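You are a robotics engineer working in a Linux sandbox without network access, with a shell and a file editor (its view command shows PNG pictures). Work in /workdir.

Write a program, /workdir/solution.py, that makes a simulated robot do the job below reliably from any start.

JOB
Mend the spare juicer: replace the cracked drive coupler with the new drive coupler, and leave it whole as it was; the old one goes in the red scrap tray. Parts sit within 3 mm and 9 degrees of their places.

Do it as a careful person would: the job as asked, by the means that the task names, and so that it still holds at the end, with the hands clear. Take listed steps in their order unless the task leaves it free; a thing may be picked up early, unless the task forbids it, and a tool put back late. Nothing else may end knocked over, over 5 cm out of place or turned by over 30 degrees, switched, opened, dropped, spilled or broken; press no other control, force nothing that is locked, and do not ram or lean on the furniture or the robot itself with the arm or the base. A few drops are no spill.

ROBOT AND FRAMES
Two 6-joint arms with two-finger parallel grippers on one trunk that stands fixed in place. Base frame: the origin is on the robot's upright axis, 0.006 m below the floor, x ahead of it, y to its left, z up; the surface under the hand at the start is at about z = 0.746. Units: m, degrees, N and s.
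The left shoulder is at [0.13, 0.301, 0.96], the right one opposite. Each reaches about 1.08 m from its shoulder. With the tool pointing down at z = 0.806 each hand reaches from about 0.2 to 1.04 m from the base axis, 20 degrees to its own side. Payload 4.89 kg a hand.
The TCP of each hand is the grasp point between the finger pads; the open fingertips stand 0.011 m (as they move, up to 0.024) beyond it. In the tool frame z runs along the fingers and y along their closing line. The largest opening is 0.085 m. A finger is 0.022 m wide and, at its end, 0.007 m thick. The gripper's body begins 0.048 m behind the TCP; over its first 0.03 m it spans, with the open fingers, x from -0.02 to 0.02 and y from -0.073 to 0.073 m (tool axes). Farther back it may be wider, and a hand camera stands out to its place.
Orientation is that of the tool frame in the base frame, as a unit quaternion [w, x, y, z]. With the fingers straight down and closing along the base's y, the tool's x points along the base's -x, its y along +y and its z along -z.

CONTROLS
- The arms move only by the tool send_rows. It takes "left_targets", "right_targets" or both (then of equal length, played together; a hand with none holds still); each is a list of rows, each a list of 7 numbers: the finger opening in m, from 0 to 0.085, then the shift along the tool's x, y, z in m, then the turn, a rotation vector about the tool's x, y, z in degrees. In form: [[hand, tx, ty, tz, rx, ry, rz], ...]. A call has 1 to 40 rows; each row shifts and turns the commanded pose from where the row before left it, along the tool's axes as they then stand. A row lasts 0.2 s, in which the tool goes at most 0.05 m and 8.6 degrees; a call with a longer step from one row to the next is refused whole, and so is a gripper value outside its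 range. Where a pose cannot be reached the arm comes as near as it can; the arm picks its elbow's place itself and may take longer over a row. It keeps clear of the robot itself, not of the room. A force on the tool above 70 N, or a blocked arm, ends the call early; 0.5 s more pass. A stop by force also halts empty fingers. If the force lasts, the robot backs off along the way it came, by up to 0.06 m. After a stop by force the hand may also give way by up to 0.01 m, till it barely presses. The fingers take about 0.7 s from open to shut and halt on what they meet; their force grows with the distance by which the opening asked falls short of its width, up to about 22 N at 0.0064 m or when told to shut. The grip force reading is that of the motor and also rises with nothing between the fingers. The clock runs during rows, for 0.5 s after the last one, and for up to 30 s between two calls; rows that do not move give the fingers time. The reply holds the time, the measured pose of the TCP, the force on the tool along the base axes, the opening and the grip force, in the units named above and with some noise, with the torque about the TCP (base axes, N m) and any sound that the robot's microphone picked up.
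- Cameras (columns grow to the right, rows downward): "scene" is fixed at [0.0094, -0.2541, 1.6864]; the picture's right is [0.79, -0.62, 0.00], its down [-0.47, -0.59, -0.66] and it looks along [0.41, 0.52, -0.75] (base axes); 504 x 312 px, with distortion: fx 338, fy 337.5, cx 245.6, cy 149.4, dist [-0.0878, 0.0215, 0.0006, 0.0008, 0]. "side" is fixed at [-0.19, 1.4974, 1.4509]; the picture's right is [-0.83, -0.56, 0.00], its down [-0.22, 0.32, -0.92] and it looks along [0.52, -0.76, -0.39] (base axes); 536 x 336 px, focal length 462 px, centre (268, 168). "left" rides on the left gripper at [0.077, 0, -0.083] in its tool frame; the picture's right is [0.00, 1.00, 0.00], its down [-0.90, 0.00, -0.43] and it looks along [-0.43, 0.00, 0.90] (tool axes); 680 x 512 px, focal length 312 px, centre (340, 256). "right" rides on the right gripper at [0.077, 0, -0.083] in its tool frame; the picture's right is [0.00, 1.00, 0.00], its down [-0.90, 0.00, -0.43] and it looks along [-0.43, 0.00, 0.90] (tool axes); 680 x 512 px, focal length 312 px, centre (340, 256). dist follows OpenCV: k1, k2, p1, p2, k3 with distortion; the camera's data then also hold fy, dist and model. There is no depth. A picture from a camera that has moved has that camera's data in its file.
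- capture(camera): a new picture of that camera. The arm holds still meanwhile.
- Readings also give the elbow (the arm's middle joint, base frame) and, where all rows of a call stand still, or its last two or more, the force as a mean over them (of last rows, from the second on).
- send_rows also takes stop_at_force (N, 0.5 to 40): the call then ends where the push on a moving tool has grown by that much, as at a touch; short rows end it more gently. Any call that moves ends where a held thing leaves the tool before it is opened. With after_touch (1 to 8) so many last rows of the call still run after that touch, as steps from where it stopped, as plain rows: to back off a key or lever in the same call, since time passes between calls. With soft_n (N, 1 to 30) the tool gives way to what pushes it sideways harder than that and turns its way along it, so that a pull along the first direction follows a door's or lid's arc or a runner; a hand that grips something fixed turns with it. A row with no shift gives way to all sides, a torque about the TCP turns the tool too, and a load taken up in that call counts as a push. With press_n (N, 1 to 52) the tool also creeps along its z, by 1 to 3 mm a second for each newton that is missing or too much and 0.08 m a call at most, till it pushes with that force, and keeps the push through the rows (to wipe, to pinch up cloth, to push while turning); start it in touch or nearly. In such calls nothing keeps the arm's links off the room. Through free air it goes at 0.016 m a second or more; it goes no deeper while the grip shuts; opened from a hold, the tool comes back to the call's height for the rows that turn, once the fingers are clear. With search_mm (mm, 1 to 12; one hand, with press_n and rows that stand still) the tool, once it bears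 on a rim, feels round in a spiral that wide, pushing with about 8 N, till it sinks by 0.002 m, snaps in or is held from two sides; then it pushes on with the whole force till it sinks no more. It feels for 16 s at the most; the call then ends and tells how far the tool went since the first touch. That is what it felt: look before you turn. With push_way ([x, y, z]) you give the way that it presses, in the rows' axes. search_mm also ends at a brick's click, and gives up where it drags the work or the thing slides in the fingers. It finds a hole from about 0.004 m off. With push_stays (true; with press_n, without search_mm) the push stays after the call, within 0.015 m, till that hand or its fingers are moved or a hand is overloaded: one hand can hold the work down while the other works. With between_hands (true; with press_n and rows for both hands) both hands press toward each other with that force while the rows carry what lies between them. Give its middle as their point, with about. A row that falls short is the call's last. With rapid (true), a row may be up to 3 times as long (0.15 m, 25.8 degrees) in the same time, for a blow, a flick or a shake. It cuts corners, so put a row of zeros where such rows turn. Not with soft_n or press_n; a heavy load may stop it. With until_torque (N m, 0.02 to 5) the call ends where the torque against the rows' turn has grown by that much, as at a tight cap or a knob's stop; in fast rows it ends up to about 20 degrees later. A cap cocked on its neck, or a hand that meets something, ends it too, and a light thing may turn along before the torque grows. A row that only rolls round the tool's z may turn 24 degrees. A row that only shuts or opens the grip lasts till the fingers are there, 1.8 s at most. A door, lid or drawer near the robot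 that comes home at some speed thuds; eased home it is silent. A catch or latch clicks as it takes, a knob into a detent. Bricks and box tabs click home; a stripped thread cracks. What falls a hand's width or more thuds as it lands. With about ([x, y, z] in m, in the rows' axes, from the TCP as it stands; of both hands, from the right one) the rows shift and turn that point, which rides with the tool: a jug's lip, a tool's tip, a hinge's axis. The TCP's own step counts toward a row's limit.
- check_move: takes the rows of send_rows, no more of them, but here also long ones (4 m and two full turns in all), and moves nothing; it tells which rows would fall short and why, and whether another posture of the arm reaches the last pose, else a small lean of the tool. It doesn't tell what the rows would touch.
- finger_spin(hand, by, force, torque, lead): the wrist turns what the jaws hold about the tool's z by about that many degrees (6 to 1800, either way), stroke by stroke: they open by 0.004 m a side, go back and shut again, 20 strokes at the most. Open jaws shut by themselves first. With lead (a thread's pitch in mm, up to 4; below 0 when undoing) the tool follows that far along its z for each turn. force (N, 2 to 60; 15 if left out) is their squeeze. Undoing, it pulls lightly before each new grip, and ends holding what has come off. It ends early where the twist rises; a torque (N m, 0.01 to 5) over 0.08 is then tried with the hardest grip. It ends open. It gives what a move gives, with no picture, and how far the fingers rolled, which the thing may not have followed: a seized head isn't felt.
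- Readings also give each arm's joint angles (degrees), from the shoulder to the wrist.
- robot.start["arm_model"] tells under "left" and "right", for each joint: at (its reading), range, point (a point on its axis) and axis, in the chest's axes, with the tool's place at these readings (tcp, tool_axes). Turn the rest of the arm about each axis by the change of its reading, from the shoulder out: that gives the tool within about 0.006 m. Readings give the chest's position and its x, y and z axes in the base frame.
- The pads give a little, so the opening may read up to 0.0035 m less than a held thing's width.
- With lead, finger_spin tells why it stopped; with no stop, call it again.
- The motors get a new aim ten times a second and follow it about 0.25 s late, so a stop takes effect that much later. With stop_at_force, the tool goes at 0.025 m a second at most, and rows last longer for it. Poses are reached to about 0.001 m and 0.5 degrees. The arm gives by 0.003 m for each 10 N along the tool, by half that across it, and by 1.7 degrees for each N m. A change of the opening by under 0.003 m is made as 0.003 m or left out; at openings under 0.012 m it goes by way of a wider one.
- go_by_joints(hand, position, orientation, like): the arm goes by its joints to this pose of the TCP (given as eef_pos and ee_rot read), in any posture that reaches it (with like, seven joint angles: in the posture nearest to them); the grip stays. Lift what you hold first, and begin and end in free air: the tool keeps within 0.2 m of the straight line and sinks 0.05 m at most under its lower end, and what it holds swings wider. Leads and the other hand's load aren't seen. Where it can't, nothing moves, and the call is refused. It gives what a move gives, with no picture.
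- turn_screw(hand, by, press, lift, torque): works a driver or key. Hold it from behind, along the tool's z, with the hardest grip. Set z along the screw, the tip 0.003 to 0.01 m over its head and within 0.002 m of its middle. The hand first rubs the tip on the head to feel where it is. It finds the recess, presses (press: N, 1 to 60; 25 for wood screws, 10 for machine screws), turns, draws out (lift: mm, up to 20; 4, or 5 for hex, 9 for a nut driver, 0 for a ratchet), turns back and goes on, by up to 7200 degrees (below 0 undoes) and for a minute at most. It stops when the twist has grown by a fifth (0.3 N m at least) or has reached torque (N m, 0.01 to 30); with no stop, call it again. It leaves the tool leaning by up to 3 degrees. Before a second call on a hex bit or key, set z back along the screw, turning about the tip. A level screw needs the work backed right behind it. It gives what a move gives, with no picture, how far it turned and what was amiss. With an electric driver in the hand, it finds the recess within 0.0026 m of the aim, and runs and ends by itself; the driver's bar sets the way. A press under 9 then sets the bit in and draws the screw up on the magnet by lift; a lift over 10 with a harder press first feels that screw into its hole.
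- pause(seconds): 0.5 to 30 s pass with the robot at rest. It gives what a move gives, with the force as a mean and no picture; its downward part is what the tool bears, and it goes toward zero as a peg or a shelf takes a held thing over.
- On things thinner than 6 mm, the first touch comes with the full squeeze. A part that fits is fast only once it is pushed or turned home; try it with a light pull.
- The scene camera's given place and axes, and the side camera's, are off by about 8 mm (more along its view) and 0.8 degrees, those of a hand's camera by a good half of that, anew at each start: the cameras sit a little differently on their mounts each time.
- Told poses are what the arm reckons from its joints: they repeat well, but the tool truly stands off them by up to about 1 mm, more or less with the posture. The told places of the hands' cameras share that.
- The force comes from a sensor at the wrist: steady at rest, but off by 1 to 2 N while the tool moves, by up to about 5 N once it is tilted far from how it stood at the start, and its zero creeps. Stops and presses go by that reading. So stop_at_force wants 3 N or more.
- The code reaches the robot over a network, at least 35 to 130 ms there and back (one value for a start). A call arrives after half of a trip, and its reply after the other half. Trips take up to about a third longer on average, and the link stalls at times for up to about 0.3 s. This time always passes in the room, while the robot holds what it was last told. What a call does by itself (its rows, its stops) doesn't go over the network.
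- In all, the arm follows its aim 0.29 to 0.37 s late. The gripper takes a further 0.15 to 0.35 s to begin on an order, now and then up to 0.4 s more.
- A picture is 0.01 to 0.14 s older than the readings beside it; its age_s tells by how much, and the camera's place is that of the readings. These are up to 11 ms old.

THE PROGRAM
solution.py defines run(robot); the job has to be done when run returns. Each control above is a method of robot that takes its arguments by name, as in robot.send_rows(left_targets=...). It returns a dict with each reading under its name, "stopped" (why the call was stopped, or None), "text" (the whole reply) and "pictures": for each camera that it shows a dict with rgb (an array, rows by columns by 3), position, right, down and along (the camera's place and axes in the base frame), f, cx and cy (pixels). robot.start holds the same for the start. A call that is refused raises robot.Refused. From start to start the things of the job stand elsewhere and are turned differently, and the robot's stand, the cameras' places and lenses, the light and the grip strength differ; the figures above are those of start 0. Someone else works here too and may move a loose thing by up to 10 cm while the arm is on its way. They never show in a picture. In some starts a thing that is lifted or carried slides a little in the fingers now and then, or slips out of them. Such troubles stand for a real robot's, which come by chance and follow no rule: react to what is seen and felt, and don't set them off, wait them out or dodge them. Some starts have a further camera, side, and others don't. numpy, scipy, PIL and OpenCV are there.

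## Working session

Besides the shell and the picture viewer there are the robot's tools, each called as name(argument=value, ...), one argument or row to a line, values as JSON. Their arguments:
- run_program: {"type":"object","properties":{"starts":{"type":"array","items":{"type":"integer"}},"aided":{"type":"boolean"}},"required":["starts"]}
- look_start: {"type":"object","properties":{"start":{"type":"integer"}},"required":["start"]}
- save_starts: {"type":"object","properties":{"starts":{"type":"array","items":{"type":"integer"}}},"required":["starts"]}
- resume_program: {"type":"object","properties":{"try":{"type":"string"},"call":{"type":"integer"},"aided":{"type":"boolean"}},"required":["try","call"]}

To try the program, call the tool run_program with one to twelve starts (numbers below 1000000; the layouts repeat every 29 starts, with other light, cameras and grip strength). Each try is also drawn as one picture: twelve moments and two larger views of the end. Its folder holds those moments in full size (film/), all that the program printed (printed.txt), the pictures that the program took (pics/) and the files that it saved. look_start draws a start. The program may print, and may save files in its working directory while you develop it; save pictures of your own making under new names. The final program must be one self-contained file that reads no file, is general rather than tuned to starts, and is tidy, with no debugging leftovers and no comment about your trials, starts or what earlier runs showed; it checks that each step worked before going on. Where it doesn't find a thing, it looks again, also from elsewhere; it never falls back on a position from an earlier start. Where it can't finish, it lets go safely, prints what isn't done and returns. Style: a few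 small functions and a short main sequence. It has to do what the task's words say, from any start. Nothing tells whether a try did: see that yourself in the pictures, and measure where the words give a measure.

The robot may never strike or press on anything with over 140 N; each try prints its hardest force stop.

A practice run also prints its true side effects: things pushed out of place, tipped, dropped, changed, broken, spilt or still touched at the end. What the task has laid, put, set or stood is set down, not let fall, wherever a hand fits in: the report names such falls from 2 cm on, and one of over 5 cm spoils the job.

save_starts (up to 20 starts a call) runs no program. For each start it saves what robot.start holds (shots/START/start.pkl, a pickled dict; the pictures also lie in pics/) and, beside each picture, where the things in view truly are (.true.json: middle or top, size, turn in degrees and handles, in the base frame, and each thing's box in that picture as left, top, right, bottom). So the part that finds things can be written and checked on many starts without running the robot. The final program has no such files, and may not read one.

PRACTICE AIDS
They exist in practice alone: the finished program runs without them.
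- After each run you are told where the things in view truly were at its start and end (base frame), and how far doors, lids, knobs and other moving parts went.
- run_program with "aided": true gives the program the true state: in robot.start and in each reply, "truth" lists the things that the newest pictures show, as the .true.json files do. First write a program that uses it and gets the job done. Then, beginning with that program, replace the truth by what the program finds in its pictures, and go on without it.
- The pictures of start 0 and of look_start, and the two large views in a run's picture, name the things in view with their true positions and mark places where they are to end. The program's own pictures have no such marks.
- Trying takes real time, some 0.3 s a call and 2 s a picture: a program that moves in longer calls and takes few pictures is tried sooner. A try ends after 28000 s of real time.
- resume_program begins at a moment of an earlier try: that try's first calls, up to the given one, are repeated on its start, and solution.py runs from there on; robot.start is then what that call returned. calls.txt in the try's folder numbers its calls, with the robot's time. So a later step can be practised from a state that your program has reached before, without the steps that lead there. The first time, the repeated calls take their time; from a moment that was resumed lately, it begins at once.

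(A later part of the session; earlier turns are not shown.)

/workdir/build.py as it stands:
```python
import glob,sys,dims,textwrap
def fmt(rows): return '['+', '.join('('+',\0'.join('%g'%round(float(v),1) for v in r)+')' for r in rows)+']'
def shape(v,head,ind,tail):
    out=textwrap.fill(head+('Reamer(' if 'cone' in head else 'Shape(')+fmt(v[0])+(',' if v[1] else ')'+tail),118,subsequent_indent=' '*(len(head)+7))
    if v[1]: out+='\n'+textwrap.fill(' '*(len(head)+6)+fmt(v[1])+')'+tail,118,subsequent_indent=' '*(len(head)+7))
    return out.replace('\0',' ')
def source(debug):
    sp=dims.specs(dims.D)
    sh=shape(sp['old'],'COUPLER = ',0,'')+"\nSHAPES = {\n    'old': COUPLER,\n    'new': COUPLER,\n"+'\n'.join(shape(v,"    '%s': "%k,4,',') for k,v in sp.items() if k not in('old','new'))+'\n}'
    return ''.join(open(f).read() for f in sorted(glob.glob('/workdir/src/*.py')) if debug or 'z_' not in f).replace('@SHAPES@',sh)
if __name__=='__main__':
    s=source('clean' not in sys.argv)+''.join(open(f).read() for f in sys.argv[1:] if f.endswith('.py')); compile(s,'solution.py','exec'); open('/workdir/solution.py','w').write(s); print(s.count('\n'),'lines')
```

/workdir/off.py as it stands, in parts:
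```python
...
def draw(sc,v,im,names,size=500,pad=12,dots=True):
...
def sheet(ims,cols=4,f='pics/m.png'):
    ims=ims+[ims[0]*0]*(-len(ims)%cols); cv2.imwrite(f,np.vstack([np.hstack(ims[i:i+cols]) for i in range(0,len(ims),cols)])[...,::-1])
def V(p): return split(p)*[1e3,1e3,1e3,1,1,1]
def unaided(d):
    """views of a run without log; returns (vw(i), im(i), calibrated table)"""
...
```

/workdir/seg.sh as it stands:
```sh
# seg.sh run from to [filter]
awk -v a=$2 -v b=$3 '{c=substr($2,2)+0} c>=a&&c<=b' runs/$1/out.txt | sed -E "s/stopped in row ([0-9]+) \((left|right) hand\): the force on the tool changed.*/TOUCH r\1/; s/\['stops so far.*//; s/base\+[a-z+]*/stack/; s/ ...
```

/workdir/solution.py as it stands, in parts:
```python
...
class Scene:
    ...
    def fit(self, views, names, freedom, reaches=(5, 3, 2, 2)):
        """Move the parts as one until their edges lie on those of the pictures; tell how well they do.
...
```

run_program(
  starts=[4016,4025,4026,4027,4028,4029,4030,4031,4032,4033,4034,4035],
)

```text
start 4016: the program ran to its end; ended at 519 s after 195 calls; force stops 0; side effects: none; picture: runs/046_start4016/film.png
truly, at the start (base frame, m): spare juicer middle [0.641, 0.196, 0.793], turned -115.0 degrees; new drive coupler middle [0.444, 0.241, 0.766], turned 50.0 degrees; juicer bowl middle [0.627, 0.203, 0.862], turned -115.0 degrees; pulp strainer middle [0.641, 0.196, 0.892], turned -115.0 degrees; reamer cone middle [0.641, 0.196, 0.909], turned -115.0 degrees; juicer cover middle [0.641, 0.196, 0.932], turned -115.0 degrees; scrap tray top [0.4, -0.113, 0.735], turned -93.0 degrees; juice glass middle [0.803, -0.241, 0.78], turned -93.0 degrees; red scrap tray middle [0.4, -0.113, 0.746], turned -93.0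 degrees; juice glass middle [0.886, -0.2, 0.78], turned -93.0 degrees; juice glass middle [0.88, -0.29, 0.78], turned -93.0 degrees
truly, at the end (base frame, m): spare juicer middle [0.641, 0.196, 0.793], turned -115.0 degrees; new drive coupler middle [0.641, 0.196, 0.867], turned 64.0 degrees; juicer bowl middle [0.627, 0.203, 0.862], turned -116.0 degrees; pulp strainer middle [0.641, 0.196, 0.892], turned -117.0 degrees; reamer cone middle [0.642, 0.196, 0.909], turned -116.0 degrees; juicer cover middle [0.642, 0.197, 0.932], turned -116.0 degrees; cracked drive coupler middle [0.4, -0.115, 0.769], turned -116.0 degrees; scrap tray top [0.4, -0.113, 0.735], turned -93.0 degrees
The juicer is mended.

start 4025: the program ran to its end; ended at 546 s after 211 calls; force stops 0; side effects: none; picture: runs/046_start4025/film.png
truly, at the start (base frame, m): spare juicer middle [0.58, 0.219, 0.804], turned -49.0 degrees; new drive coupler middle [0.503, 0.394, 0.777], turned 41.0 degrees; juicer bowl middle [0.568, 0.209, 0.872], turned -49.0 degrees; pulp strainer middle [0.58, 0.219, 0.903], turned -49.0 degrees; reamer cone middle [0.58, 0.219, 0.92], turned -49.0 degrees; juicer cover middle [0.58, 0.219, 0.943], turned -49.0 degrees; scrap tray top [0.374, -0.124, 0.746], turned -96.0 degrees; red scrap tray middle [0.374, -0.124, 0.757], turned -96.0 degrees
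truly, at the end (base frame, m): spare juicer middle [0.58, 0.219, 0.804], turned -49.0 degrees; new drive coupler middle [0.581, 0.219, 0.878], turned 41.0 degrees; juicer bowl middle [0.567, 0.209, 0.872], turned -49.0 degrees; pulp strainer middle [0.579, 0.219, 0.903], turned -50.0 degrees; reamer cone middle [0.581, 0.218, 0.92], turned -48.0 degrees; juicer cover middle [0.581, 0.219, 0.943], turned -50.0 degrees; cracked drive coupler middle [0.375, -0.126, 0.781], turned -49.0 degrees; scrap tray top [0.374, -0.124, 0.747], turned -96.0 degrees
The juicer is mended.

start 4026: the program ran to its end; ended at 551 s after 206 calls; force stops 0; side effects: none; picture: runs/046_start4026/film.png
truly, at the start (base frame, m): spare juicer middle [0.517, 0.112, 0.795], turned -87.0 degrees; new drive coupler middle [0.44, 0.398, 0.768], turned 12.0 degrees; juicer bowl middle [0.501, 0.111, 0.863], turned -87.0 degrees; pulp strainer middle [0.517, 0.112, 0.893], turned -87.0 degrees; reamer cone middle [0.517, 0.112, 0.91], turned -87.0 degrees; juicer cover middle [0.517, 0.112, 0.933], turned -87.0 degrees; scrap tray top [0.378, -0.221, 0.738], turned -97.0 degrees; red scrap tray middle [0.378, -0.221, 0.748], turned -97.0 degrees
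truly, at the end (base frame, m): spare juicer middle [0.516, 0.113, 0.795], turned -86.0 degrees; new drive coupler middle [0.517, 0.112, 0.868], turned 4.0 degrees; juicer bowl middle [0.501, 0.111, 0.863], turned -87.0 degrees; pulp strainer middle [0.517, 0.112, 0.893], turned -86.0 degrees; reamer cone middle [0.517, 0.112, 0.91], turned -86.0 degrees; juicer cover middle [0.517, 0.112, 0.933], turned -86.0 degrees; cracked drive coupler middle [0.378, -0.225, 0.772], turned -86.0 degrees; scrap tray top [0.378, -0.221, 0.738], turned -97.0 degrees
The juicer is mended.

start 4027: the program ran to its end; ended at 520 s after 199 calls; force stops 0; side effects: none; picture: runs/046_start4027/film.png
truly, at the start (base frame, m): spare juicer middle [0.537, 0.245, 0.791], turned -113.0 degrees; new drive coupler middle [0.366, 0.442, 0.765], turned -32.0 degrees; juicer bowl middle [0.523, 0.251, 0.858], turned -113.0 degrees; pulp strainer middle [0.537, 0.245, 0.887], turned -113.0 degrees; reamer cone middle [0.537, 0.245, 0.904], turned -113.0 degrees; juicer cover middle [0.537, 0.245, 0.927], turned -113.0 degrees; scrap tray top [0.344, -0.103, 0.735], turned -89.0 degrees; spare juicer leaflet middle [0.768, 0.498, 0.872], turned -84.0 degrees; juice glass middle [0.756, -0.2, 0.778], turned -89.0 degrees; red scrap tray middle [0.344, -0.103, 0.745], turned -89.0 degrees; juice glass middle [0.835, -0.153, 0.778], turned -89.0 degrees
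truly, at the end (base frame, m): spare juicer middle [0.537, 0.245, 0.791], turned -113.0 degrees; new drive coupler middle [0.537, 0.246, 0.863], turned -24.0 degrees; juicer bowl middle [0.523, 0.251, 0.858], turned -114.0 degrees; pulp strainer middle [0.537, 0.245, 0.887], turned -114.0 degrees; reamer cone middle [0.538, 0.246, 0.904], turned -114.0 degrees; juicer cover middle [0.537, 0.245, 0.927], turned -114.0 degrees; cracked drive coupler middle [0.344, -0.102, 0.768], turned -114.0 degrees; scrap tray top [0.344, -0.103, 0.735], turned -89.0 degrees; spare juicer leaflet middle [0.768, 0.498, 0.872], turned -84.0 degrees
The juicer is mended.

start 4028: the program ran to its end; ended at 515 s after 195 calls; force stops 0; side effects: none; picture: runs/046_start4028/film.png
truly, at the start (base frame, m): spare juicer middle [0.844, 0.189, 0.806], turned -135.0 degrees; new drive coupler middle [0.692, 0.075, 0.779], turned -43.0 degrees; juicer bowl middle [0.834, 0.2, 0.873], turned -135.0 degrees; pulp strainer middle [0.844, 0.189, 0.902], turned -135.0 degrees; reamer cone middle [0.844, 0.189, 0.919], turned -135.0 degrees; juicer cover middle [0.844, 0.189, 0.942], turned -135.0 degrees; scrap tray top [0.502, -0.19, 0.75], turned -126.0 degrees; red scrap tray middle [0.502, -0.19, 0.761], turned -126.0 degrees
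truly, at the end (base frame, m): spare juicer middle [0.844, 0.189, 0.806], turned -135.0 degrees; new drive coupler middle [0.845, 0.189, 0.878], turned -46.0 degrees; juicer bowl middle [0.834, 0.2, 0.873], turned -136.0 degrees; pulp strainer middle [0.845, 0.189, 0.902], turned -137.0 degrees; reamer cone middle [0.844, 0.189, 0.919], turned -136.0 degrees; juicer cover middle [0.847, 0.189, 0.942], turned -136.0 degrees; cracked drive coupler middle [0.503, -0.192, 0.783], turned -136.0 degrees; scrap tray top [0.502, -0.19, 0.75], turned -126.0 degrees; spare juicer leaflet middle [1.139, 0.077, 0.886], turned -110.0 degrees
The juicer is mended.

start 4029: the program ran to its end; ended at 535 s after 198 calls; force stops 0; side effects: none; picture: runs/046_start4029/film.png
truly, at the start (base frame, m): spare juicer middle [0.688, 0.168, 0.803], turned -34.0 degrees; new drive coupler middle [0.48, 0.325, 0.777], turned 177.0 degrees; juicer bowl middle [0.679, 0.156, 0.868], turned -34.0 degrees; pulp strainer middle [0.688, 0.168, 0.897], turned -34.0 degrees; reamer cone middle [0.688, 0.168, 0.913], turned -34.0 degrees; juicer cover middle [0.688, 0.168, 0.935], turned -34.0 degrees; scrap tray top [0.629, -0.169, 0.749], turned -76.0 degrees; spare juicer leaflet middle [0.898, 0.563, 0.876], turned -74.0 degrees; red scrap tray middle [0.629, -0.169, 0.761], turned -76.0 degrees
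truly, at the end (base frame, m): spare juicer middle [0.688, 0.168, 0.803], turned -34.0 degrees; new drive coupler middle [0.688, 0.168, 0.873], turned 145.0 degrees; juicer bowl middle [0.679, 0.156, 0.868], turned -35.0 degrees; pulp strainer middle [0.688, 0.168, 0.897], turned -35.0 degrees; reamer cone middle [0.689, 0.168, 0.913], turned -35.0 degrees; juicer cover middle [0.688, 0.168, 0.935], turned -35.0 degrees; cracked drive coupler middle [0.63, -0.174, 0.781], turned -35.0 degrees; scrap tray top [0.629, -0.169, 0.749], turned -76.0 degrees
The juicer is mended.

start 4030: the program ran to its end; ended at 522 s after 198 calls; force stops 0; side effects: none; picture: runs/046_start4030/film.png
truly, at the start (base frame, m): spare juicer middle [0.759, 0.17, 0.811], turned -149.0 degrees; new drive coupler middle [0.811, 0.325, 0.784], turned -30.0 degrees; juicer bowl middle [0.751, 0.183, 0.879], turned -149.0 degrees; pulp strainer middle [0.759, 0.17, 0.909], turned -149.0 degrees; reamer cone middle [0.759, 0.17, 0.925], turned -149.0 degrees; juicer cover middle [0.759, 0.17, 0.948], turned -149.0 degrees; scrap tray top [0.49, -0.138, 0.753], turned -125.0 degrees; red scrap tray middle [0.49, -0.138, 0.764], turned -125.0 degrees
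truly, at the end (base frame, m): spare juicer middle [0.759, 0.17, 0.811], turned -149.0 degrees; new drive coupler middle [0.76, 0.17, 0.884], turned -60.0 degrees; juicer bowl middle [0.751, 0.183, 0.879], turned -150.0 degrees; pulp strainer middle [0.76, 0.169, 0.909], turned -150.0 degrees; reamer cone middle [0.76, 0.171, 0.926], turned -150.0 degrees; juicer cover middle [0.761, 0.169, 0.948], turned -150.0 degrees; cracked drive coupler middle [0.49, -0.141, 0.787], turned -150.0 degrees; scrap tray top [0.49, -0.138, 0.753], turned -125.0 degrees; spare juicer leaflet middle [1.108, 0.151, 0.88], turned -112.0 degrees
The juicer is mended.

start 4031: the program ran to its end; ended at 560 s after 207 calls; force stops 0; side effects: none; picture: runs/046_start4031/film.png
truly, at the start (base frame, m): spare juicer middle [0.472, 0.342, 0.804], turned -49.0 degrees; new drive coupler middle [0.322, 0.452, 0.778], turned 20.0 degrees; juicer bowl middle [0.461, 0.332, 0.867], turned -49.0 degrees; pulp strainer middle [0.472, 0.342, 0.895], turned -49.0 degrees; reamer cone middle [0.472, 0.342, 0.911], turned -49.0 degrees; juicer cover middle [0.472, 0.342, 0.933], turned -49.0 degrees; scrap tray top [0.404, -0.042, 0.751], turned -79.0 degrees; red scrap tray middle [0.404, -0.042, 0.762], turned -79.0 degrees; spare juicer leaflet middle [0.684, 0.702, 0.89], turned -90.0 degrees
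truly, at the end (base frame, m): spare juicer middle [0.472, 0.342, 0.804], turned -48.0 degrees; new drive coupler middle [0.472, 0.342, 0.872], turned 42.0 degrees; juicer bowl middle [0.461, 0.332, 0.867], turned -48.0 degrees; pulp strainer middle [0.472, 0.342, 0.895], turned -49.0 degrees; reamer cone middle [0.472, 0.341, 0.911], turned -47.0 degrees; juicer cover middle [0.473, 0.342, 0.933], turned -48.0 degrees; cracked drive coupler middle [0.404, -0.045, 0.782], turned -49.0 degrees; scrap tray top [0.404, -0.042, 0.751], turned -79.0 degrees
The juicer is mended.

start 4032: the program ran to its end; ended at 538 s after 202 calls; force stops 0; side effects: none; picture: runs/046_start4032/film.png
truly, at the start (base frame, m): spare juicer middle [0.708, 0.138, 0.808], turned -110.0 degrees; new drive coupler middle [0.542, 0.447, 0.782], turned 174.0 degrees; juicer bowl middle [0.694, 0.144, 0.874], turned -110.0 degrees; pulp strainer middle [0.708, 0.138, 0.903], turned -110.0 degrees; reamer cone middle [0.708, 0.138, 0.919], turned -110.0 degrees; juicer cover middle [0.708, 0.138, 0.941], turned -110.0 degrees; scrap tray top [0.602, -0.145, 0.753], turned -84.0 degrees; red scrap tray middle [0.602, -0.145, 0.764], turned -84.0 degrees
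truly, at the end (base frame, m): spare juicer middle [0.708, 0.138, 0.808], turned -110.0 degrees; new drive coupler middle [0.708, 0.139, 0.879], turned 159.0 degrees; juicer bowl middle [0.694, 0.144, 0.874], turned -110.0 degrees; pulp strainer middle [0.707, 0.139, 0.903], turned -110.0 degrees; reamer cone middle [0.708, 0.139, 0.919], turned -111.0 degrees; juicer cover middle [0.707, 0.139, 0.941], turned -110.0 degrees; cracked drive coupler middle [0.602, -0.147, 0.786], turned -111.0 degrees; scrap tray top [0.602, -0.145, 0.753], turned -84.0 degrees
The juicer is mended.

start 4033: the program ran to its end; ended at 517 s after 197 calls; force stops 0; side effects: none; picture: runs/046_start4033/film.png
truly, at the start (base frame, m): spare juicer middle [0.592, 0.161, 0.796], turned -91.0 degrees; new drive coupler middle [0.471, 0.312, 0.769], turned -87.0 degrees; juicer bowl middle [0.577, 0.161, 0.864], turned -91.0 degrees; pulp strainer middle [0.592, 0.161, 0.894], turned -91.0 degrees; reamer cone middle [0.592, 0.161, 0.911], turned -91.0 degrees; juicer cover middle [0.592, 0.161, 0.935], turned -91.0 degrees; scrap tray top [0.462, -0.178, 0.738], turned -81.0 degrees; spare juicer leaflet middle [0.665, 0.577, 0.863], turned -93.0 degrees; red scrap tray middle [0.462, -0.178, 0.749], turned -81.0 degrees
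truly, at the end (base frame, m): spare juicer middle [0.592, 0.161, 0.796], turned -91.0 degrees; new drive coupler middle [0.593, 0.16, 0.869], turned -91.0 degrees; juicer bowl middle [0.576, 0.161, 0.864], turned -91.0 degrees; pulp strainer middle [0.592, 0.161, 0.894], turned -91.0 degrees; reamer cone middle [0.593, 0.16, 0.912], turned -91.0 degrees; juicer cover middle [0.591, 0.16, 0.935], turned -92.0 degrees; cracked drive coupler middle [0.463, -0.181, 0.773], turned -91.0 degrees; scrap tray top [0.462, -0.178, 0.738], turned -81.0 degrees
The juicer is mended.

start 4034: the program ran to its end; ended at 558 s after 205 calls; force stops 1, the hardest at 70 N; side effects: none; picture: runs/046_start4034/film.png
truly, at the start (base frame, m): spare juicer middle [0.85, 0.193, 0.8], turned -4.0 degrees; new drive coupler middle [0.798, 0.35, 0.773], turned -123.0 degrees; juicer bowl middle [0.849, 0.178, 0.867], turned -4.0 degrees; pulp strainer middle [0.85, 0.193, 0.897], turned -4.0 degrees; reamer cone middle [0.85, 0.193, 0.913], turned -4.0 degrees; juicer cover middle [0.85, 0.193, 0.936], turned -4.0 degrees; scrap tray top [0.73, -0.191, 0.744], turned -84.0 degrees
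truly, at the end (base frame, m): spare juicer middle [0.851, 0.193, 0.8], turned -5.0 degrees; new drive coupler middle [0.851, 0.192, 0.872], turned -96.0 degrees; juicer bowl middle [0.85, 0.178, 0.867], turned -4.0 degrees; pulp strainer middle [0.851, 0.193, 0.897], turned -5.0 degrees; reamer cone middle [0.852, 0.192, 0.914], turned -5.0 degrees; juicer cover middle [0.85, 0.193, 0.936], turned -5.0 degrees; cracked drive coupler middle [0.724, -0.186, 0.777], turned -3.0 degrees; scrap tray top [0.73, -0.191, 0.744], turned -84.0 degrees
The juicer is mended.

start 4035: the program ran to its end; ended at 583 s after 223 calls; force stops 0; side effects: none; picture: runs/046_start4035/film.png
truly, at the start (base frame, m): spare juicer middle [0.818, 0.155, 0.798], turned -77.0 degrees; new drive coupler middle [0.628, 0.332, 0.771], turned -22.0 degrees; juicer bowl middle [0.803, 0.152, 0.868], turned -77.0 degrees; pulp strainer middle [0.818, 0.155, 0.899], turned -77.0 degrees; reamer cone middle [0.818, 0.155, 0.916], turned -77.0 degrees; juicer cover middle [0.818, 0.155, 0.94], turned -77.0 degrees; scrap tray top [0.734, -0.146, 0.74], turned -79.0 degrees; red scrap tray middle [0.734, -0.146, 0.751], turned -79.0 degrees
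truly, at the end (base frame, m): spare juicer middle [0.817, 0.155, 0.798], turned -77.0 degrees; new drive coupler middle [0.817, 0.156, 0.874], turned 14.0 degrees; juicer bowl middle [0.8, 0.152, 0.868], turned -78.0 degrees; pulp strainer middle [0.816, 0.155, 0.899], turned -77.0 degrees; reamer cone middle [0.816, 0.155, 0.917], turned -76.0 degrees; juicer cover middle [0.818, 0.155, 0.94], turned -76.0 degrees; cracked drive coupler middle [0.735, -0.149, 0.775], turned -77.0 degrees; scrap tray top [0.734, -0.146, 0.74], turned -79.0 degrees
The juicer is mended.
```

```bash
cd /workdir && cp solution.py final_046.py && cp -r src src_046 && ls runs/046_start4028 runs/046_start4028/film; ls runs/046_start4028/pics | tail -8; tail -22 runs/046_start4028/calls.txt | tr '\n' ';'; cat > t68.py <<'E'
from off import *
np.set_printoptions(precision=1)
vw,im,t=unaided('046_start4028'); n=len(glob.glob('runs/046_start4028/pics/*_left.png'))-1
print('scale',t.scale,'base',V(t.poses['base'])); P=dict(t.poses); ims=[]
for i in [4,5,6,8,n-2,n-1,n-3]:
    o=[]; v=vw(i)
    for k in ('base','bowl','strainer','cover'):
        t.poses=dict(P); s=t.fit([v],[k],[.005,.005,.001,0,0,5]); o.append('%s %.2f %s'%(k,s,1e3*(t.poses[k]-P[k])[:3,3]))
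    print(i,*o)
    if i in (8,n-3): ims.append(draw(t,v,im(i),['cover'],700,20))
sheet(ims,2)
E
python3 t68.py
```

```text
runs/046_start4028:
calls.txt
film
film.png
pics
printed.txt
solution.py

runs/046_start4028/film:
00_0s.png
01_20s.png
02_77s.png
03_99s.png
04_132s.png
05_157s.png
06_202s.png
07_240s.png
08_303s.png
09_365s.png
10_453s.png
11_515s.png
218_left.json
218_left.png
224_left.json
224_left.png
226_left.json
226_left.png
227_left.json
227_left.png
174 470.6 s send_rows;175 470.7 s capture;176 473.3 s send_rows;177 477.0 s send_rows;178 478.5 s send_rows;179 480.8 s send_rows;180 480.9 s capture;181 485.3 s send_rows;182 485.4 s capture;183 487.2 s send_rows;184 491.0 s send_rows;185 492.5 s send_rows;186 494.6 s send_rows;187 496.9 s send_rows;188 497.1 s capture;189 499.4 s send_rows;190 499.5 s capture;191 500.6 s capture;192 510.1 s send_rows;193 512.4 s send_rows;194 514.1 s send_rows;195 515.4 s send_rows;scale 1.05511089926711 base [844.5 188.6 746.6  -0.    0.  134.6]
4 base 0.31 [-0.6 -1.3  0. ] bowl 0.19 [ 0.9 -1.1 -0. ] strainer 0.37 [0.1 0.1 0.2] cover 0.63 [ 0.1  0.5 -0.7]
5 base 0.50 [ 0.6 -0.4  0.5] bowl 0.50 [ 0.7  0.4 -0.8] strainer 0.50 [-0.1  0.1  0.2] cover 0.41 [-1.9  0.6  0.7]
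6 base 0.39 [ 1.1 -1.2  0. ] bowl 0.53 [ 0.1 -0.5 -0.2] strainer 0.53 [0.1 0.1 0.3] cover 0.57 [0.1 1.1 1.1]
8 base 0.25 [2.2 0.  0. ] bowl 0.50 [-1.6 -0.5  1.1] strainer 0.47 [-0.3 -0.2  0.3] cover 0.55 [-0.6  0.1  0.5]
53 base 0.15 [ 4.1 -0.6  0. ] bowl 0.43 [-0.3  0.1  0.4] strainer 0.48 [1.1 0.1 0.3] cover 0.54 [1.4 1.1 1.2]
54 base 0.13 [ 5.3 -0.   0. ] bowl 0.43 [-0.3  0.1  0.4] strainer 0.47 [1.1 0.1 0.3] cover 0.53 [1.4 1.1 1.2]
52 base 0.15 [ 0.7 -0.8 -0. ] bowl 0.59 [-0.1  0.7  1.9] strainer 0.49 [1.  0.1 0.2] cover 0.53 [1.2 1.2 1.1]
```

View /workdir/pics/m.png

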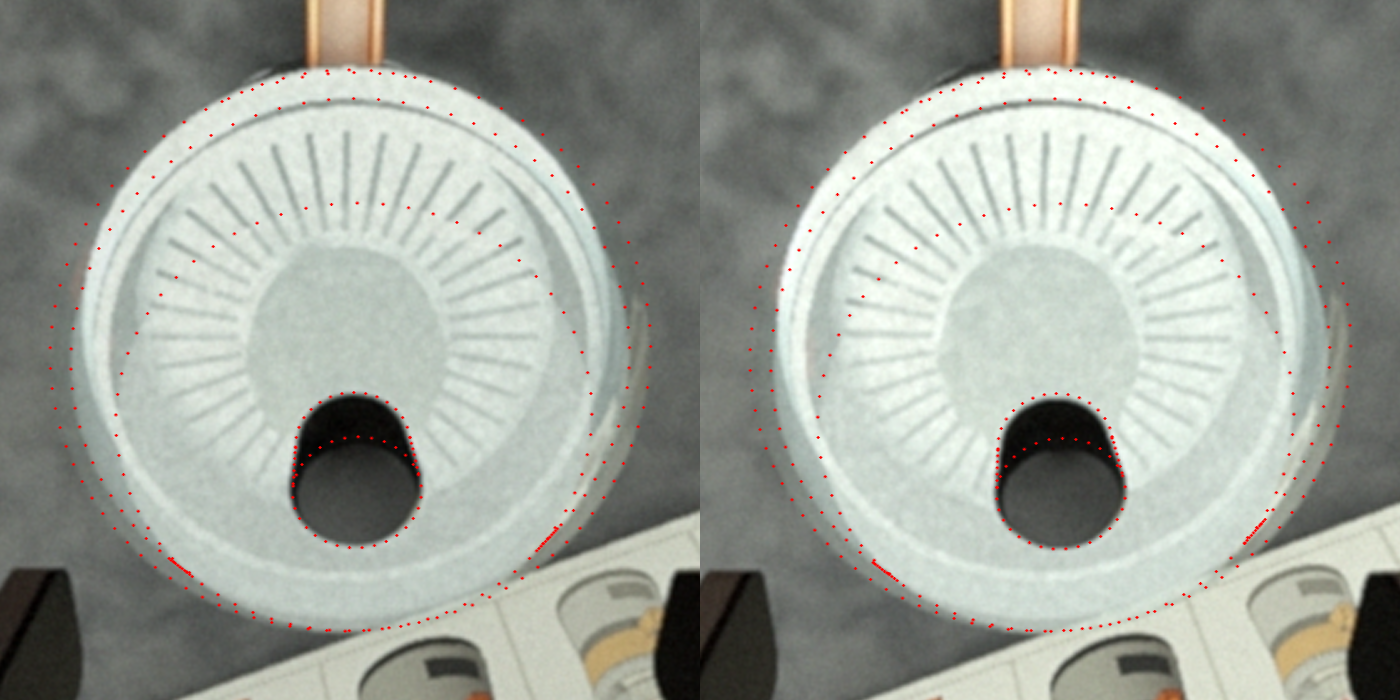

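```bash
cd /workdir && python3 build.py
```

```text
1281 lines
```

run_program(
  starts=[4034,4021],
  aided=true,
)

```text
start 4034: the program ran to its end; ended at 549 s after 208 calls; force stops 0; side effects: none; picture: runs/047_start4034/film.png
truly, at the start (base frame, m): spare juicer middle [0.85, 0.193, 0.8], turned -4.0 degrees; new drive coupler middle [0.798, 0.35, 0.773], turned -123.0 degrees; juicer bowl middle [0.849, 0.178, 0.867], turned -4.0 degrees; pulp strainer middle [0.85, 0.193, 0.897], turned -4.0 degrees; reamer cone middle [0.85, 0.193, 0.913], turned -4.0 degrees; juicer cover middle [0.85, 0.193, 0.936], turned -4.0 degrees; scrap tray top [0.73, -0.191, 0.744], turned -84.0 degrees
truly, at the end (base frame, m): spare juicer middle [0.85, 0.193, 0.8], turned -4.0 degrees; new drive coupler middle [0.851, 0.193, 0.872], turned -95.0 degrees; juicer bowl middle [0.849, 0.177, 0.867], turned -4.0 degrees; pulp strainer middle [0.85, 0.192, 0.897], turned -5.0 degrees; reamer cone middle [0.851, 0.192, 0.914], turned -5.0 degrees; juicer cover middle [0.85, 0.192, 0.936], turned -5.0 degrees; cracked drive coupler middle [0.729, -0.19, 0.777], turned -5.0 degrees; scrap tray top [0.73, -0.191, 0.744], turned -84.0 degrees
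The juicer is mended.

start 4021: the program ran to its end; ended at 545 s after 210 calls; force stops 0; side effects: none; picture: runs/047_start4021/film.png
truly, at the start (base frame, m): spare juicer middle [0.535, 0.198, 0.81], turned -109.0 degrees; new drive coupler middle [0.546, 0.464, 0.782], turned 30.0 degrees; juicer bowl middle [0.52, 0.204, 0.88], turned -109.0 degrees; pulp strainer middle [0.535, 0.198, 0.91], turned -109.0 degrees; reamer cone middle [0.535, 0.198, 0.928], turned -109.0 degrees; juicer cover middle [0.535, 0.198, 0.952], turned -109.0 degrees; scrap tray top [0.485, -0.195, 0.751], turned -82.0 degrees; spare juicer leaflet middle [0.752, 0.494, 0.89], turned -89.0 degrees; red scrap tray middle [0.485, -0.195, 0.762], turned -82.0 degrees
truly, at the end (base frame, m): spare juicer middle [0.535, 0.198, 0.81], turned -110.0 degrees; new drive coupler middle [0.535, 0.199, 0.885], turned 70.0 degrees; juicer bowl middle [0.521, 0.203, 0.88], turned -110.0 degrees; pulp strainer middle [0.536, 0.196, 0.91], turned -111.0 degrees; reamer cone middle [0.536, 0.199, 0.928], turned -110.0 degrees; juicer cover middle [0.536, 0.198, 0.952], turned -111.0 degrees; cracked drive coupler middle [0.482, -0.195, 0.786], turned -110.0 degrees; scrap tray top [0.485, -0.195, 0.751], turned -82.0 degrees; spare juicer leaflet middle [0.752, 0.494, 0.89], turned -89.0 degrees
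The juicer is mended.
```

```bash
cd /workdir && cp final_046.py solution.py && for d in runs/047_*; do echo $d; grep -n -B7 -A4 -iE "above 70|exceed|stops so far|limit" $d/out.txt | sed -E 's/ +/ /g' | cut -c1-210 | head -30; done
```

```text
runs/047_start4021
runs/047_start4034
```

```bash
cd /workdir && for d in 046_start4034 047_start4034 044_start4021 047_start4021; do echo $d; awk '{d=$2-p; p=$2; if($1>=70&&$1<=140) printf "%s%s ", ($1%10==0?"["$1"]":""), ($4=="send_rows"?sprintf("%.1f",d):substr($4,1,2))}' runs/$d/calls.txt; echo; done; grep -nE "press|steady|stand_by" runs/047_start4034/out.txt | sed -E 's/ +/ /g' | cut -c1-170 | head -14
```

```text
046_start4034
[70]ca 7.6 1.5 2.2 2.9 ca 7.8 ca 5.3 9.1 [80]3.2 1.8 3.8 7.1 1.6 2.5 1.6 1.9 1.6 2.8 [90]8.7 ca ch 5.0 ca ch 4.4 ca ch 3.4 [100]ca 5.0 1.6 2.3 ch 5.1 ca ch 5.0 ca [110]5.8 ca 3.1 ca 3.0 3.8 1.7 2.4 ca 3.2 [120]ca 1.6 2.0 3.8 3.8 8.8 2.9 1.4 1.6 2.2 [130]3.0 ca 2.2 ca ca 5.1 ca 6.3 3.8 1.7 [140]2.4 
047_start4034
[70]1.4 ca 7.1 1.4 2.2 3.0 ca 7.3 1.5 ca [80]5.0 9.1 3.2 1.8 3.9 7.3 1.6 2.4 1.7 1.7 [90]2.3 2.8 8.7 ca ch 5.0 ca ch 4.4 ca [100]3.8 ca 4.6 1.4 2.2 ch 5.4 ca ch 5.2 [110]ca 5.8 ca 3.1 ca 2.9 3.9 1.6 2.4 ca [120]3.1 ca 1.6 1.9 3.8 3.8 8.9 2.8 1.4 1.9 [130]2.1 1.5 2.7 ca 2.2 ca ca 5.0 ca 5.6 [140]3.8 
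044_start4021
[70]10.8 1.4 ca 7.6 1.6 2.1 ch 2.8 ca 7.9 [80]ca 5.2 8.0 3.2 1.6 3.8 6.4 1.7 3.3 1.4 [90]1.5 2.8 1.6 2.8 7.6 ca 4.5 ca 5.6 ca [100]7.2 ca 3.1 ca 5.0 1.4 2.1 5.1 ca 2.9 [110]ca 4.5 ca 3.7 ca 2.8 3.7 1.8 2.3 ca [120]3.8 ca 1.6 2.0 3.8 3.7 8.8 2.7 1.4 2.0 [130]2.2 1.3 2.7 ca 2.2 ca ca ch 4.6 1.4 [140]ca 
047_start4021
[70]ca 6.9 1.5 2.2 ch 3.0 ca 7.3 1.4 ca [80]5.3 8.0 3.2 1.7 3.8 6.2 1.6 3.2 1.6 2.8 [90]1.5 2.8 7.6 1.4 ca 4.6 ca 5.4 ca 7.2 [100]ca 3.1 ca 5.0 1.3 2.2 4.8 ca 2.9 ca [110]4.6 1.3 ca 3.7 ca 2.7 3.8 1.6 2.3 ca [120]3.7 ca 1.5 2.0 3.8 3.7 8.8 2.8 1.3 2.0 [130]2.2 1.3 2.7 ca 2.1 ca ca ch 4.6 1.3 [140]ca 
129:233 c79 > steady ('old',)
194:366 c128 felt press [-1.4]
```

```bash
cd /workdir && bash seg.sh 047_start4034 79 92; printf 'def run(robot):\n    s = robot.start\n    print(s["stopped"], [(k, s[k]) for k in ("left_force", "right_force", "left_eef_pos", "right_eef_pos")])\n' > solution.py
```

```text
c79 fit p24 stack 0.74 [849.9 193.2 740.1 -0. 0. -94.9] ERR base [-0.1 0.2 0.2] yaw -0.9 tilt 0.0/0
c79 rec True ERR base [-0.1 0.2 0.2] yaw -0.9 tilt 0.0/0
c79 > pick ('old',)
c79 > grip ('old',)
c79 > steady ('old',)
c80 l 17 [849.2 193.6 998. -0.2 -0.2 175. ] F [-0.1 0.2 -0.7] o 35.9 0.1 
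c81 r 39 [740.3 109.9 960. 35.6 -45.7 -142. ] F [-0.2 -0.4 -0.4] o 55.3 0.0 
c82 r 12 [836. 181.9 878. 35.6 -46.1 -142.5] F [0.1 0. -0.2] o 55.3 0.1 
c83 r 9 [835.8 180.9 867.2 35.8 -46.4 -142.4] F [0.5 0.1 0.9] o 55.3 0.1 TOUCH r6
c83 felt right [0.5 -0.9 13.3]
c84 r 15 [834.8 180.6 866.7 37.3 -48.2 -142.4] F [-1.6 -0.8 42.2] o 54.7 10.2 
c85 l 28 [848.8 193.2 896.7 -0.1 0. 175.4] F [-0.2 0.3 -0.1] o 35.9 0.0 
c85 felt left [-1.1 0. -0.9]
c86 l 1 [849.2 193.3 896.8 -0.1 -0.1 175.4] F [0.3 -0.2 -0.2] o 16.0 54.8 
c87 l 8 [848.9 193.5 939.8 -0. -0.1 175.4] F [0.3 -0.1 -0.9] o 16.0 55.0 
c88 l 4 [849.2 193.3 990.2 -0. -0.1 175.4] F [-0.4 0.1 -0.8] o 15.6 54.6 
c89 r 10 [835.7 181.3 867.5 35.6 -45.9 -142.2] F [-0.3 0.2 0.7] o 52.8 0.2 stopped in row 6 (right hand): the held thing left the tool; the commanded 
c90 r 4 [835.8 181.1 882.6 35.7 -45.8 -142.1] F [0.1 0.5 -1.2] o 56.0 0.1 
c91 r 10 [741.7 108.2 955.8 35.6 -45.9 -142.2] F [0.2 0.2 -0.5] o 56.0 0.2 
c92 r 39 [360.8 -620.1 1198.4 0. 0.1 146.4] F [0.8 -0.4 0.3] o 56.0 0.0 
```

resume_program(
  try="046_start4034",
  call=87,
)

```text
start 4034: the program ran to its end; ended at 275 s after 0 calls; force stops 1, the hardest at 70 N; side effects: sj worn is still touched; picture: runs/048_start4034/film.png
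truly, at the start (base frame, m): spare juicer middle [0.85, 0.193, 0.8], turned -4.0 degrees; new drive coupler middle [0.798, 0.35, 0.773], turned -123.0 degrees; juicer bowl middle [0.849, 0.178, 0.867], turned -4.0 degrees; pulp strainer middle [0.85, 0.193, 0.897], turned -4.0 degrees; reamer cone middle [0.85, 0.193, 0.913], turned -4.0 degrees; juicer cover middle [0.85, 0.193, 0.936], turned -4.0 degrees; scrap tray top [0.73, -0.191, 0.744], turned -84.0 degrees
truly, at the end (base frame, m): spare juicer middle [0.851, 0.193, 0.8], turned -5.0 degrees; new drive coupler middle [0.798, 0.35, 0.773], turned -123.0 degrees; juicer bowl middle [0.67, 0.615, 0.768], turned -4.0 degrees; pulp strainer middle [0.7, 0.0, 0.758], turned -4.0 degrees; reamer cone middle [0.67, 0.39, 0.768], turned -4.0 degrees; juicer cover middle [0.822, 0.511, 0.777], turned -5.0 degrees; cracked drive coupler middle [0.85, 0.194, 0.962], turned -5.0 degrees; scrap tray top [0.73, -0.191, 0.744], turned -84.0 degrees; red scrap tray middle [0.73, -0.191, 0.754], turned -84.0 degrees; spare juicer leaflet middle [1.118, 0.503, 0.864], turned -82.0 degrees
stopped in row 7 (right hand): the held thing left the tool; the commanded pose is now the measured one [('left_force', [-0.4, -0.5, -1.1]), ('right_force', [0.2, 0.3, 0.5]), ('left_eef_pos', [0.8511, 0.1941, 0.9877]), ('right_eef_pos', [0.8361, 0.1824, 0.8676])]
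```

resume_program(
  try="044_start4021",
  call=88,
)

```text
start 4021: the program ran to its end; ended at 269 s after 0 calls; force stops 1, the hardest at 70 N; side effects: sj motor is still touched; sj worn is still touched; picture: runs/049_start4021/film.png
truly, at the start (base frame, m): spare juicer middle [0.535, 0.198, 0.81], turned -109.0 degrees; new drive coupler middle [0.546, 0.464, 0.782], turned 30.0 degrees; juicer bowl middle [0.52, 0.204, 0.88], turned -109.0 degrees; pulp strainer middle [0.535, 0.198, 0.91], turned -109.0 degrees; reamer cone middle [0.535, 0.198, 0.928], turned -109.0 degrees; juicer cover middle [0.535, 0.198, 0.952], turned -109.0 degrees; scrap tray top [0.485, -0.195, 0.751], turned -82.0 degrees; spare juicer leaflet middle [0.752, 0.494, 0.89], turned -89.0 degrees; red scrap tray middle [0.485, -0.195, 0.762], turned -82.0 degrees
truly, at the end (base frame, m): spare juicer middle [0.534, 0.197, 0.81], turned -108.0 degrees; new drive coupler middle [0.546, 0.464, 0.782], turned 30.0 degrees; juicer bowl middle [0.685, -0.234, 0.777], turned -109.0 degrees; pulp strainer middle [0.43, 0.6, 0.766], turned -110.0 degrees; reamer cone middle [0.43, 0.42, 0.777], turned -109.0 degrees; juicer cover middle [0.67, -0.03, 0.786], turned -109.0 degrees; cracked drive coupler middle [0.536, 0.198, 0.927], turned -109.0 degrees; spare juicer leaflet middle [0.752, 0.494, 0.89], turned -89.0 degrees; red scrap tray middle [0.485, -0.195, 0.762], turned -82.0 degrees
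None [('left_force', [-0.1, -0.2, 0.2]), ('right_force', [-3.7, -2.1, 43.5]), ('left_eef_pos', [0.5355, 0.1968, 0.9529]), ('right_eef_pos', [0.5238, 0.1825, 0.8778])]
```

resume_program(
  try="046_start4034",
  call=85,
)

```text
start 4034: the program ran to its end; ended at 271 s after 0 calls; force stops 1, the hardest at 70 N; side effects: sj motor is still touched; sj worn is still touched; picture: runs/050_start4034/film.png
truly, at the start (base frame, m): spare juicer middle [0.85, 0.193, 0.8], turned -4.0 degrees; new drive coupler middle [0.798, 0.35, 0.773], turned -123.0 degrees; juicer bowl middle [0.849, 0.178, 0.867], turned -4.0 degrees; pulp strainer middle [0.85, 0.193, 0.897], turned -4.0 degrees; reamer cone middle [0.85, 0.193, 0.913], turned -4.0 degrees; juicer cover middle [0.85, 0.193, 0.936], turned -4.0 degrees; scrap tray top [0.73, -0.191, 0.744], turned -84.0 degrees
truly, at the end (base frame, m): spare juicer middle [0.851, 0.193, 0.8], turned -5.0 degrees; new drive coupler middle [0.798, 0.35, 0.773], turned -123.0 degrees; juicer bowl middle [0.67, 0.615, 0.768], turned -4.0 degrees; pulp strainer middle [0.7, 0.0, 0.758], turned -4.0 degrees; reamer cone middle [0.67, 0.39, 0.768], turned -4.0 degrees; juicer cover middle [0.822, 0.511, 0.777], turned -5.0 degrees; cracked drive coupler middle [0.85, 0.193, 0.913], turned -5.0 degrees; scrap tray top [0.73, -0.191, 0.744], turned -84.0 degrees; red scrap tray middle [0.73, -0.191, 0.754], turned -84.0 degrees; spare juicer leaflet middle [1.118, 0.503, 0.864], turned -82.0 degrees
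None [('left_force', [0.1, -0.1, -1.1]), ('right_force', [-0.2, 0.6, 42.6]), ('left_eef_pos', [0.8504, 0.1931, 0.9392]), ('right_eef_pos', [0.8348, 0.1824, 0.8667])]
```

```bash
cd /workdir && cp final_046.py solution.py; grep -hE "c8[0-9] l [0-9]+ .*(70|force)" runs/04[01]_*/out.txt runs/038_*/out.txt | grep -v "changed" | sed -E 's/ +/ /g' | cut -c1-250 | head -5
```

```text
(no output)
```

```bash
cd /workdir && printf 'def run(robot):\n    s = robot.start\n    print(s["stopped"], [(k, s[k]) for k in ("left_force", "right_force", "left_eef_pos", "right_eef_pos")])\n' > solution.py; for d in 046_start4034 047_start4034 044_start4021 047_start4021; do echo $d; awk '{d=$2-p; p=$2; if($1<70) printf "%s%s ", ($1%10==0?"["$1"]":""), ($4=="send_rows"?sprintf("%.1f",d):substr($4,1,2))}' runs/$d/calls.txt; echo; done
```

```text
046_start4034
5.4 3.2 ca 4.5 ca 3.4 ca 4.3 ca [10]11.6 ca ch 4.8 ca 5.0 ca 38.8 1.1 ca [20]4.5 ca 3.4 3.9 2.3 2.9 ca 5.5 ca 5.0 [30]1.7 2.2 2.5 ca 4.2 ca 3.1 3.8 2.3 2.6 [40]ca 7.8 ca 5.8 1.5 2.2 2.0 ca 4.2 ca [50]3.5 3.8 2.1 2.4 ca 4.8 ca 5.0 1.6 2.2 [60]2.9 ca 3.7 ca 3.4 3.8 1.8 3.4 ca 11.0 
047_start4034
5.4 3.2 ca 4.5 ca 3.3 ca 4.3 ca [10]10.6 ca ch 5.1 ca 5.0 ca 38.9 1.0 ca [20]4.4 ca 3.2 3.9 2.3 2.8 ca 5.3 ca 5.0 [30]1.4 2.2 2.5 ca 4.1 ca 2.9 3.8 2.3 2.6 [40]ca 6.7 ca 5.6 1.6 2.2 2.1 ca 4.3 ca [50]3.2 3.8 2.0 2.4 ca 4.7 ca 5.0 1.4 2.3 [60]2.9 ca 3.6 ca 3.0 3.9 1.6 3.4 ca 9.9 
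044_start4021
6.4 2.5 ca 4.5 ca 3.3 ca 4.2 ca [10]12.8 ca ch 4.7 ca 5.0 ca 35.7 ca 4.4 [20]ca 3.6 3.7 1.8 3.0 ca 5.3 ca 5.2 1.5 [30]2.2 2.4 ca 3.7 ca 3.0 3.8 2.4 2.6 ca [40]7.7 ca 5.6 1.3 2.2 1.9 ca 4.3 1.4 ca [50]3.2 3.8 1.6 2.3 ca 5.8 ca 4.8 1.6 2.2 [60]2.8 ca 4.9 1.4 ca 3.5 3.8 1.7 3.4 ca 
047_start4021
6.4 2.5 ca 4.5 ca 3.2 ca 4.3 ca [10]11.2 ca ch 4.7 ca 5.1 ca 35.8 ca 4.3 [20]ca 3.1 3.7 1.8 3.0 ca 5.0 ca 4.9 1.6 [30]2.2 2.4 ca 3.7 ca 2.8 3.8 2.4 2.6 ca [40]6.8 ca 5.3 1.4 2.1 2.1 ca 4.2 ca 3.2 [50]3.7 1.9 2.4 ca 5.6 ca 4.8 1.6 2.2 2.8 [60]ca 4.8 ca 3.4 3.7 1.8 3.4 ca 9.7 1.4 
```

resume_program(
  try="046_start4034",
  call=81,
)

```text
start 4034: the program ran to its end; ended at 256 s after 0 calls; force stops 1, the hardest at 70 N; side effects: sj motor is still touched; picture: runs/051_start4034/film.png
truly, at the start (base frame, m): spare juicer middle [0.85, 0.193, 0.8], turned -4.0 degrees; new drive coupler middle [0.798, 0.35, 0.773], turned -123.0 degrees; juicer bowl middle [0.849, 0.178, 0.867], turned -4.0 degrees; pulp strainer middle [0.85, 0.193, 0.897], turned -4.0 degrees; reamer cone middle [0.85, 0.193, 0.913], turned -4.0 degrees; juicer cover middle [0.85, 0.193, 0.936], turned -4.0 degrees; scrap tray top [0.73, -0.191, 0.744], turned -84.0 degrees
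truly, at the end (base frame, m): spare juicer middle [0.851, 0.193, 0.8], turned -5.0 degrees; new drive coupler middle [0.798, 0.35, 0.773], turned -123.0 degrees; juicer bowl middle [0.67, 0.615, 0.768], turned -4.0 degrees; pulp strainer middle [0.7, 0.0, 0.758], turned -4.0 degrees; reamer cone middle [0.67, 0.39, 0.768], turned -4.0 degrees; juicer cover middle [0.822, 0.511, 0.777], turned -5.0 degrees; cracked drive coupler middle [0.85, 0.193, 0.872], turned -5.0 degrees; scrap tray top [0.73, -0.191, 0.744], turned -84.0 degrees; red scrap tray middle [0.73, -0.191, 0.754], turned -84.0 degrees; spare juicer leaflet middle [1.118, 0.503, 0.864], turned -82.0 degrees
stopped in row 6 (right hand): the force on the tool changed by as much as was asked; the commanded pose now lies on the row's line, as far along as the tool got [('left_force', [0.0, 0.2, -0.1]), ('right_force', [0.1, -0.5, 1.2]), ('left_eef_pos', [0.8506, 0.1933, 0.9975]), ('right_eef_pos', [0.8358, 0.1821, 0.8672])]
```

resume_program(
  try="046_start4034",
  call=80,
)

```text
start 4034: the program ran to its end; ended at 254 s after 0 calls; force stops 1, the hardest at 70 N; side effects: none; picture: runs/052_start4034/film.png
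truly, at the start (base frame, m): spare juicer middle [0.85, 0.193, 0.8], turned -4.0 degrees; new drive coupler middle [0.798, 0.35, 0.773], turned -123.0 degrees; juicer bowl middle [0.849, 0.178, 0.867], turned -4.0 degrees; pulp strainer middle [0.85, 0.193, 0.897], turned -4.0 degrees; reamer cone middle [0.85, 0.193, 0.913], turned -4.0 degrees; juicer cover middle [0.85, 0.193, 0.936], turned -4.0 degrees; scrap tray top [0.73, -0.191, 0.744], turned -84.0 degrees
truly, at the end (base frame, m): spare juicer middle [0.851, 0.193, 0.8], turned -5.0 degrees; new drive coupler middle [0.798, 0.35, 0.773], turned -123.0 degrees; juicer bowl middle [0.67, 0.615, 0.768], turned -4.0 degrees; pulp strainer middle [0.7, 0.0, 0.758], turned -4.0 degrees; reamer cone middle [0.67, 0.39, 0.768], turned -4.0 degrees; juicer cover middle [0.822, 0.511, 0.777], turned -5.0 degrees; cracked drive coupler middle [0.85, 0.193, 0.872], turned -5.0 degrees; scrap tray top [0.73, -0.191, 0.744], turned -84.0 degrees; red scrap tray middle [0.73, -0.191, 0.754], turned -84.0 degrees; spare juicer leaflet middle [1.118, 0.503, 0.864], turned -82.0 degrees
None [('left_force', [0.1, 0.0, -0.2]), ('right_force', [-0.4, 0.0, -0.3]), ('left_eef_pos', [0.8506, 0.1933, 0.9975]), ('right_eef_pos', [0.835, 0.1813, 0.8783])]
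```

resume_program(
  try="046_start4034",
  call=52,
)

```text
start 4034: the program ran to its end; ended at 168 s after 0 calls; force stops 1, the hardest at 70 N; side effects: sj strainer is still touched; picture: runs/053_start4034/film.png
truly, at the start (base frame, m): spare juicer middle [0.85, 0.193, 0.8], turned -4.0 degrees; new drive coupler middle [0.798, 0.35, 0.773], turned -123.0 degrees; juicer bowl middle [0.849, 0.178, 0.867], turned -4.0 degrees; pulp strainer middle [0.85, 0.193, 0.897], turned -4.0 degrees; reamer cone middle [0.85, 0.193, 0.913], turned -4.0 degrees; juicer cover middle [0.85, 0.193, 0.936], turned -4.0 degrees; scrap tray top [0.73, -0.191, 0.744], turned -84.0 degrees
truly, at the end (base frame, m): spare juicer middle [0.851, 0.193, 0.8], turned -4.0 degrees; new drive coupler middle [0.798, 0.35, 0.773], turned -123.0 degrees; juicer bowl middle [0.849, 0.178, 0.867], turned -5.0 degrees; pulp strainer middle [0.851, 0.193, 0.899], turned -4.0 degrees; reamer cone middle [0.67, 0.39, 0.768], turned -4.0 degrees; juicer cover middle [0.822, 0.511, 0.777], turned -5.0 degrees; cracked drive coupler middle [0.85, 0.193, 0.872], turned -5.0 degrees; scrap tray top [0.73, -0.191, 0.744], turned -84.0 degrees; red scrap tray middle [0.73, -0.191, 0.754], turned -84.0 degrees
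stopped in row 1 (left hand): the force on the tool passed its limit at 70 N (the readings are from after the stop); the commanded pose is now the measured one [('left_force', [-0.3, 0.1, -0.5]), ('right_force', [-0.4, -0.7, -0.3]), ('left_eef_pos', [0.7885, 0.1976, 0.9252]), ('right_eef_pos', [0.3598, -0.6197, 1.2])]
```

resume_program(
  try="044_start4021",
  call=52,
)

```text
start 4021: the program ran to its end; ended at 163 s after 0 calls; force stops 1, the hardest at 70 N; side effects: sj strainer is still touched; picture: runs/054_start4021/film.png
truly, at the start (base frame, m): spare juicer middle [0.535, 0.198, 0.81], turned -109.0 degrees; new drive coupler middle [0.546, 0.464, 0.782], turned 30.0 degrees; juicer bowl middle [0.52, 0.204, 0.88], turned -109.0 degrees; pulp strainer middle [0.535, 0.198, 0.91], turned -109.0 degrees; reamer cone middle [0.535, 0.198, 0.928], turned -109.0 degrees; juicer cover middle [0.535, 0.198, 0.952], turned -109.0 degrees; scrap tray top [0.485, -0.195, 0.751], turned -82.0 degrees; spare juicer leaflet middle [0.752, 0.494, 0.89], turned -89.0 degrees; red scrap tray middle [0.485, -0.195, 0.762], turned -82.0 degrees
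truly, at the end (base frame, m): spare juicer middle [0.534, 0.197, 0.81], turned -108.0 degrees; new drive coupler middle [0.546, 0.464, 0.782], turned 30.0 degrees; juicer bowl middle [0.52, 0.203, 0.88], turned -108.0 degrees; pulp strainer middle [0.535, 0.199, 0.911], turned -110.0 degrees; reamer cone middle [0.43, 0.42, 0.777], turned -109.0 degrees; juicer cover middle [0.67, -0.03, 0.786], turned -109.0 degrees; cracked drive coupler middle [0.535, 0.197, 0.885], turned -108.0 degrees; scrap tray top [0.485, -0.195, 0.751], turned -82.0 degrees; spare juicer leaflet middle [0.752, 0.494, 0.89], turned -89.0 degrees
stopped in row 1 (left hand): the force on the tool passed its limit at 70 N (the readings are from after the stop); the commanded pose is now the measured one [('left_force', [-1.8, -2.5, 0.1]), ('right_force', [-0.8, -0.7, 0.0]), ('left_eef_pos', [0.5567, 0.2598, 0.9396]), ('right_eef_pos', [0.3604, -0.6199, 1.1999])]
```

```bash
cd /workdir && python3 build.py clean && cmp solution.py final_046.py && cmp solution.py runs/046_start4035/solution.py && echo "restored, identical to the tried file"; grep -nE "open\(|pickle|truth|imwrite|_say|DEBUG" solution.py
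```

```text
1213 lines
restored, identical to the tried file
```

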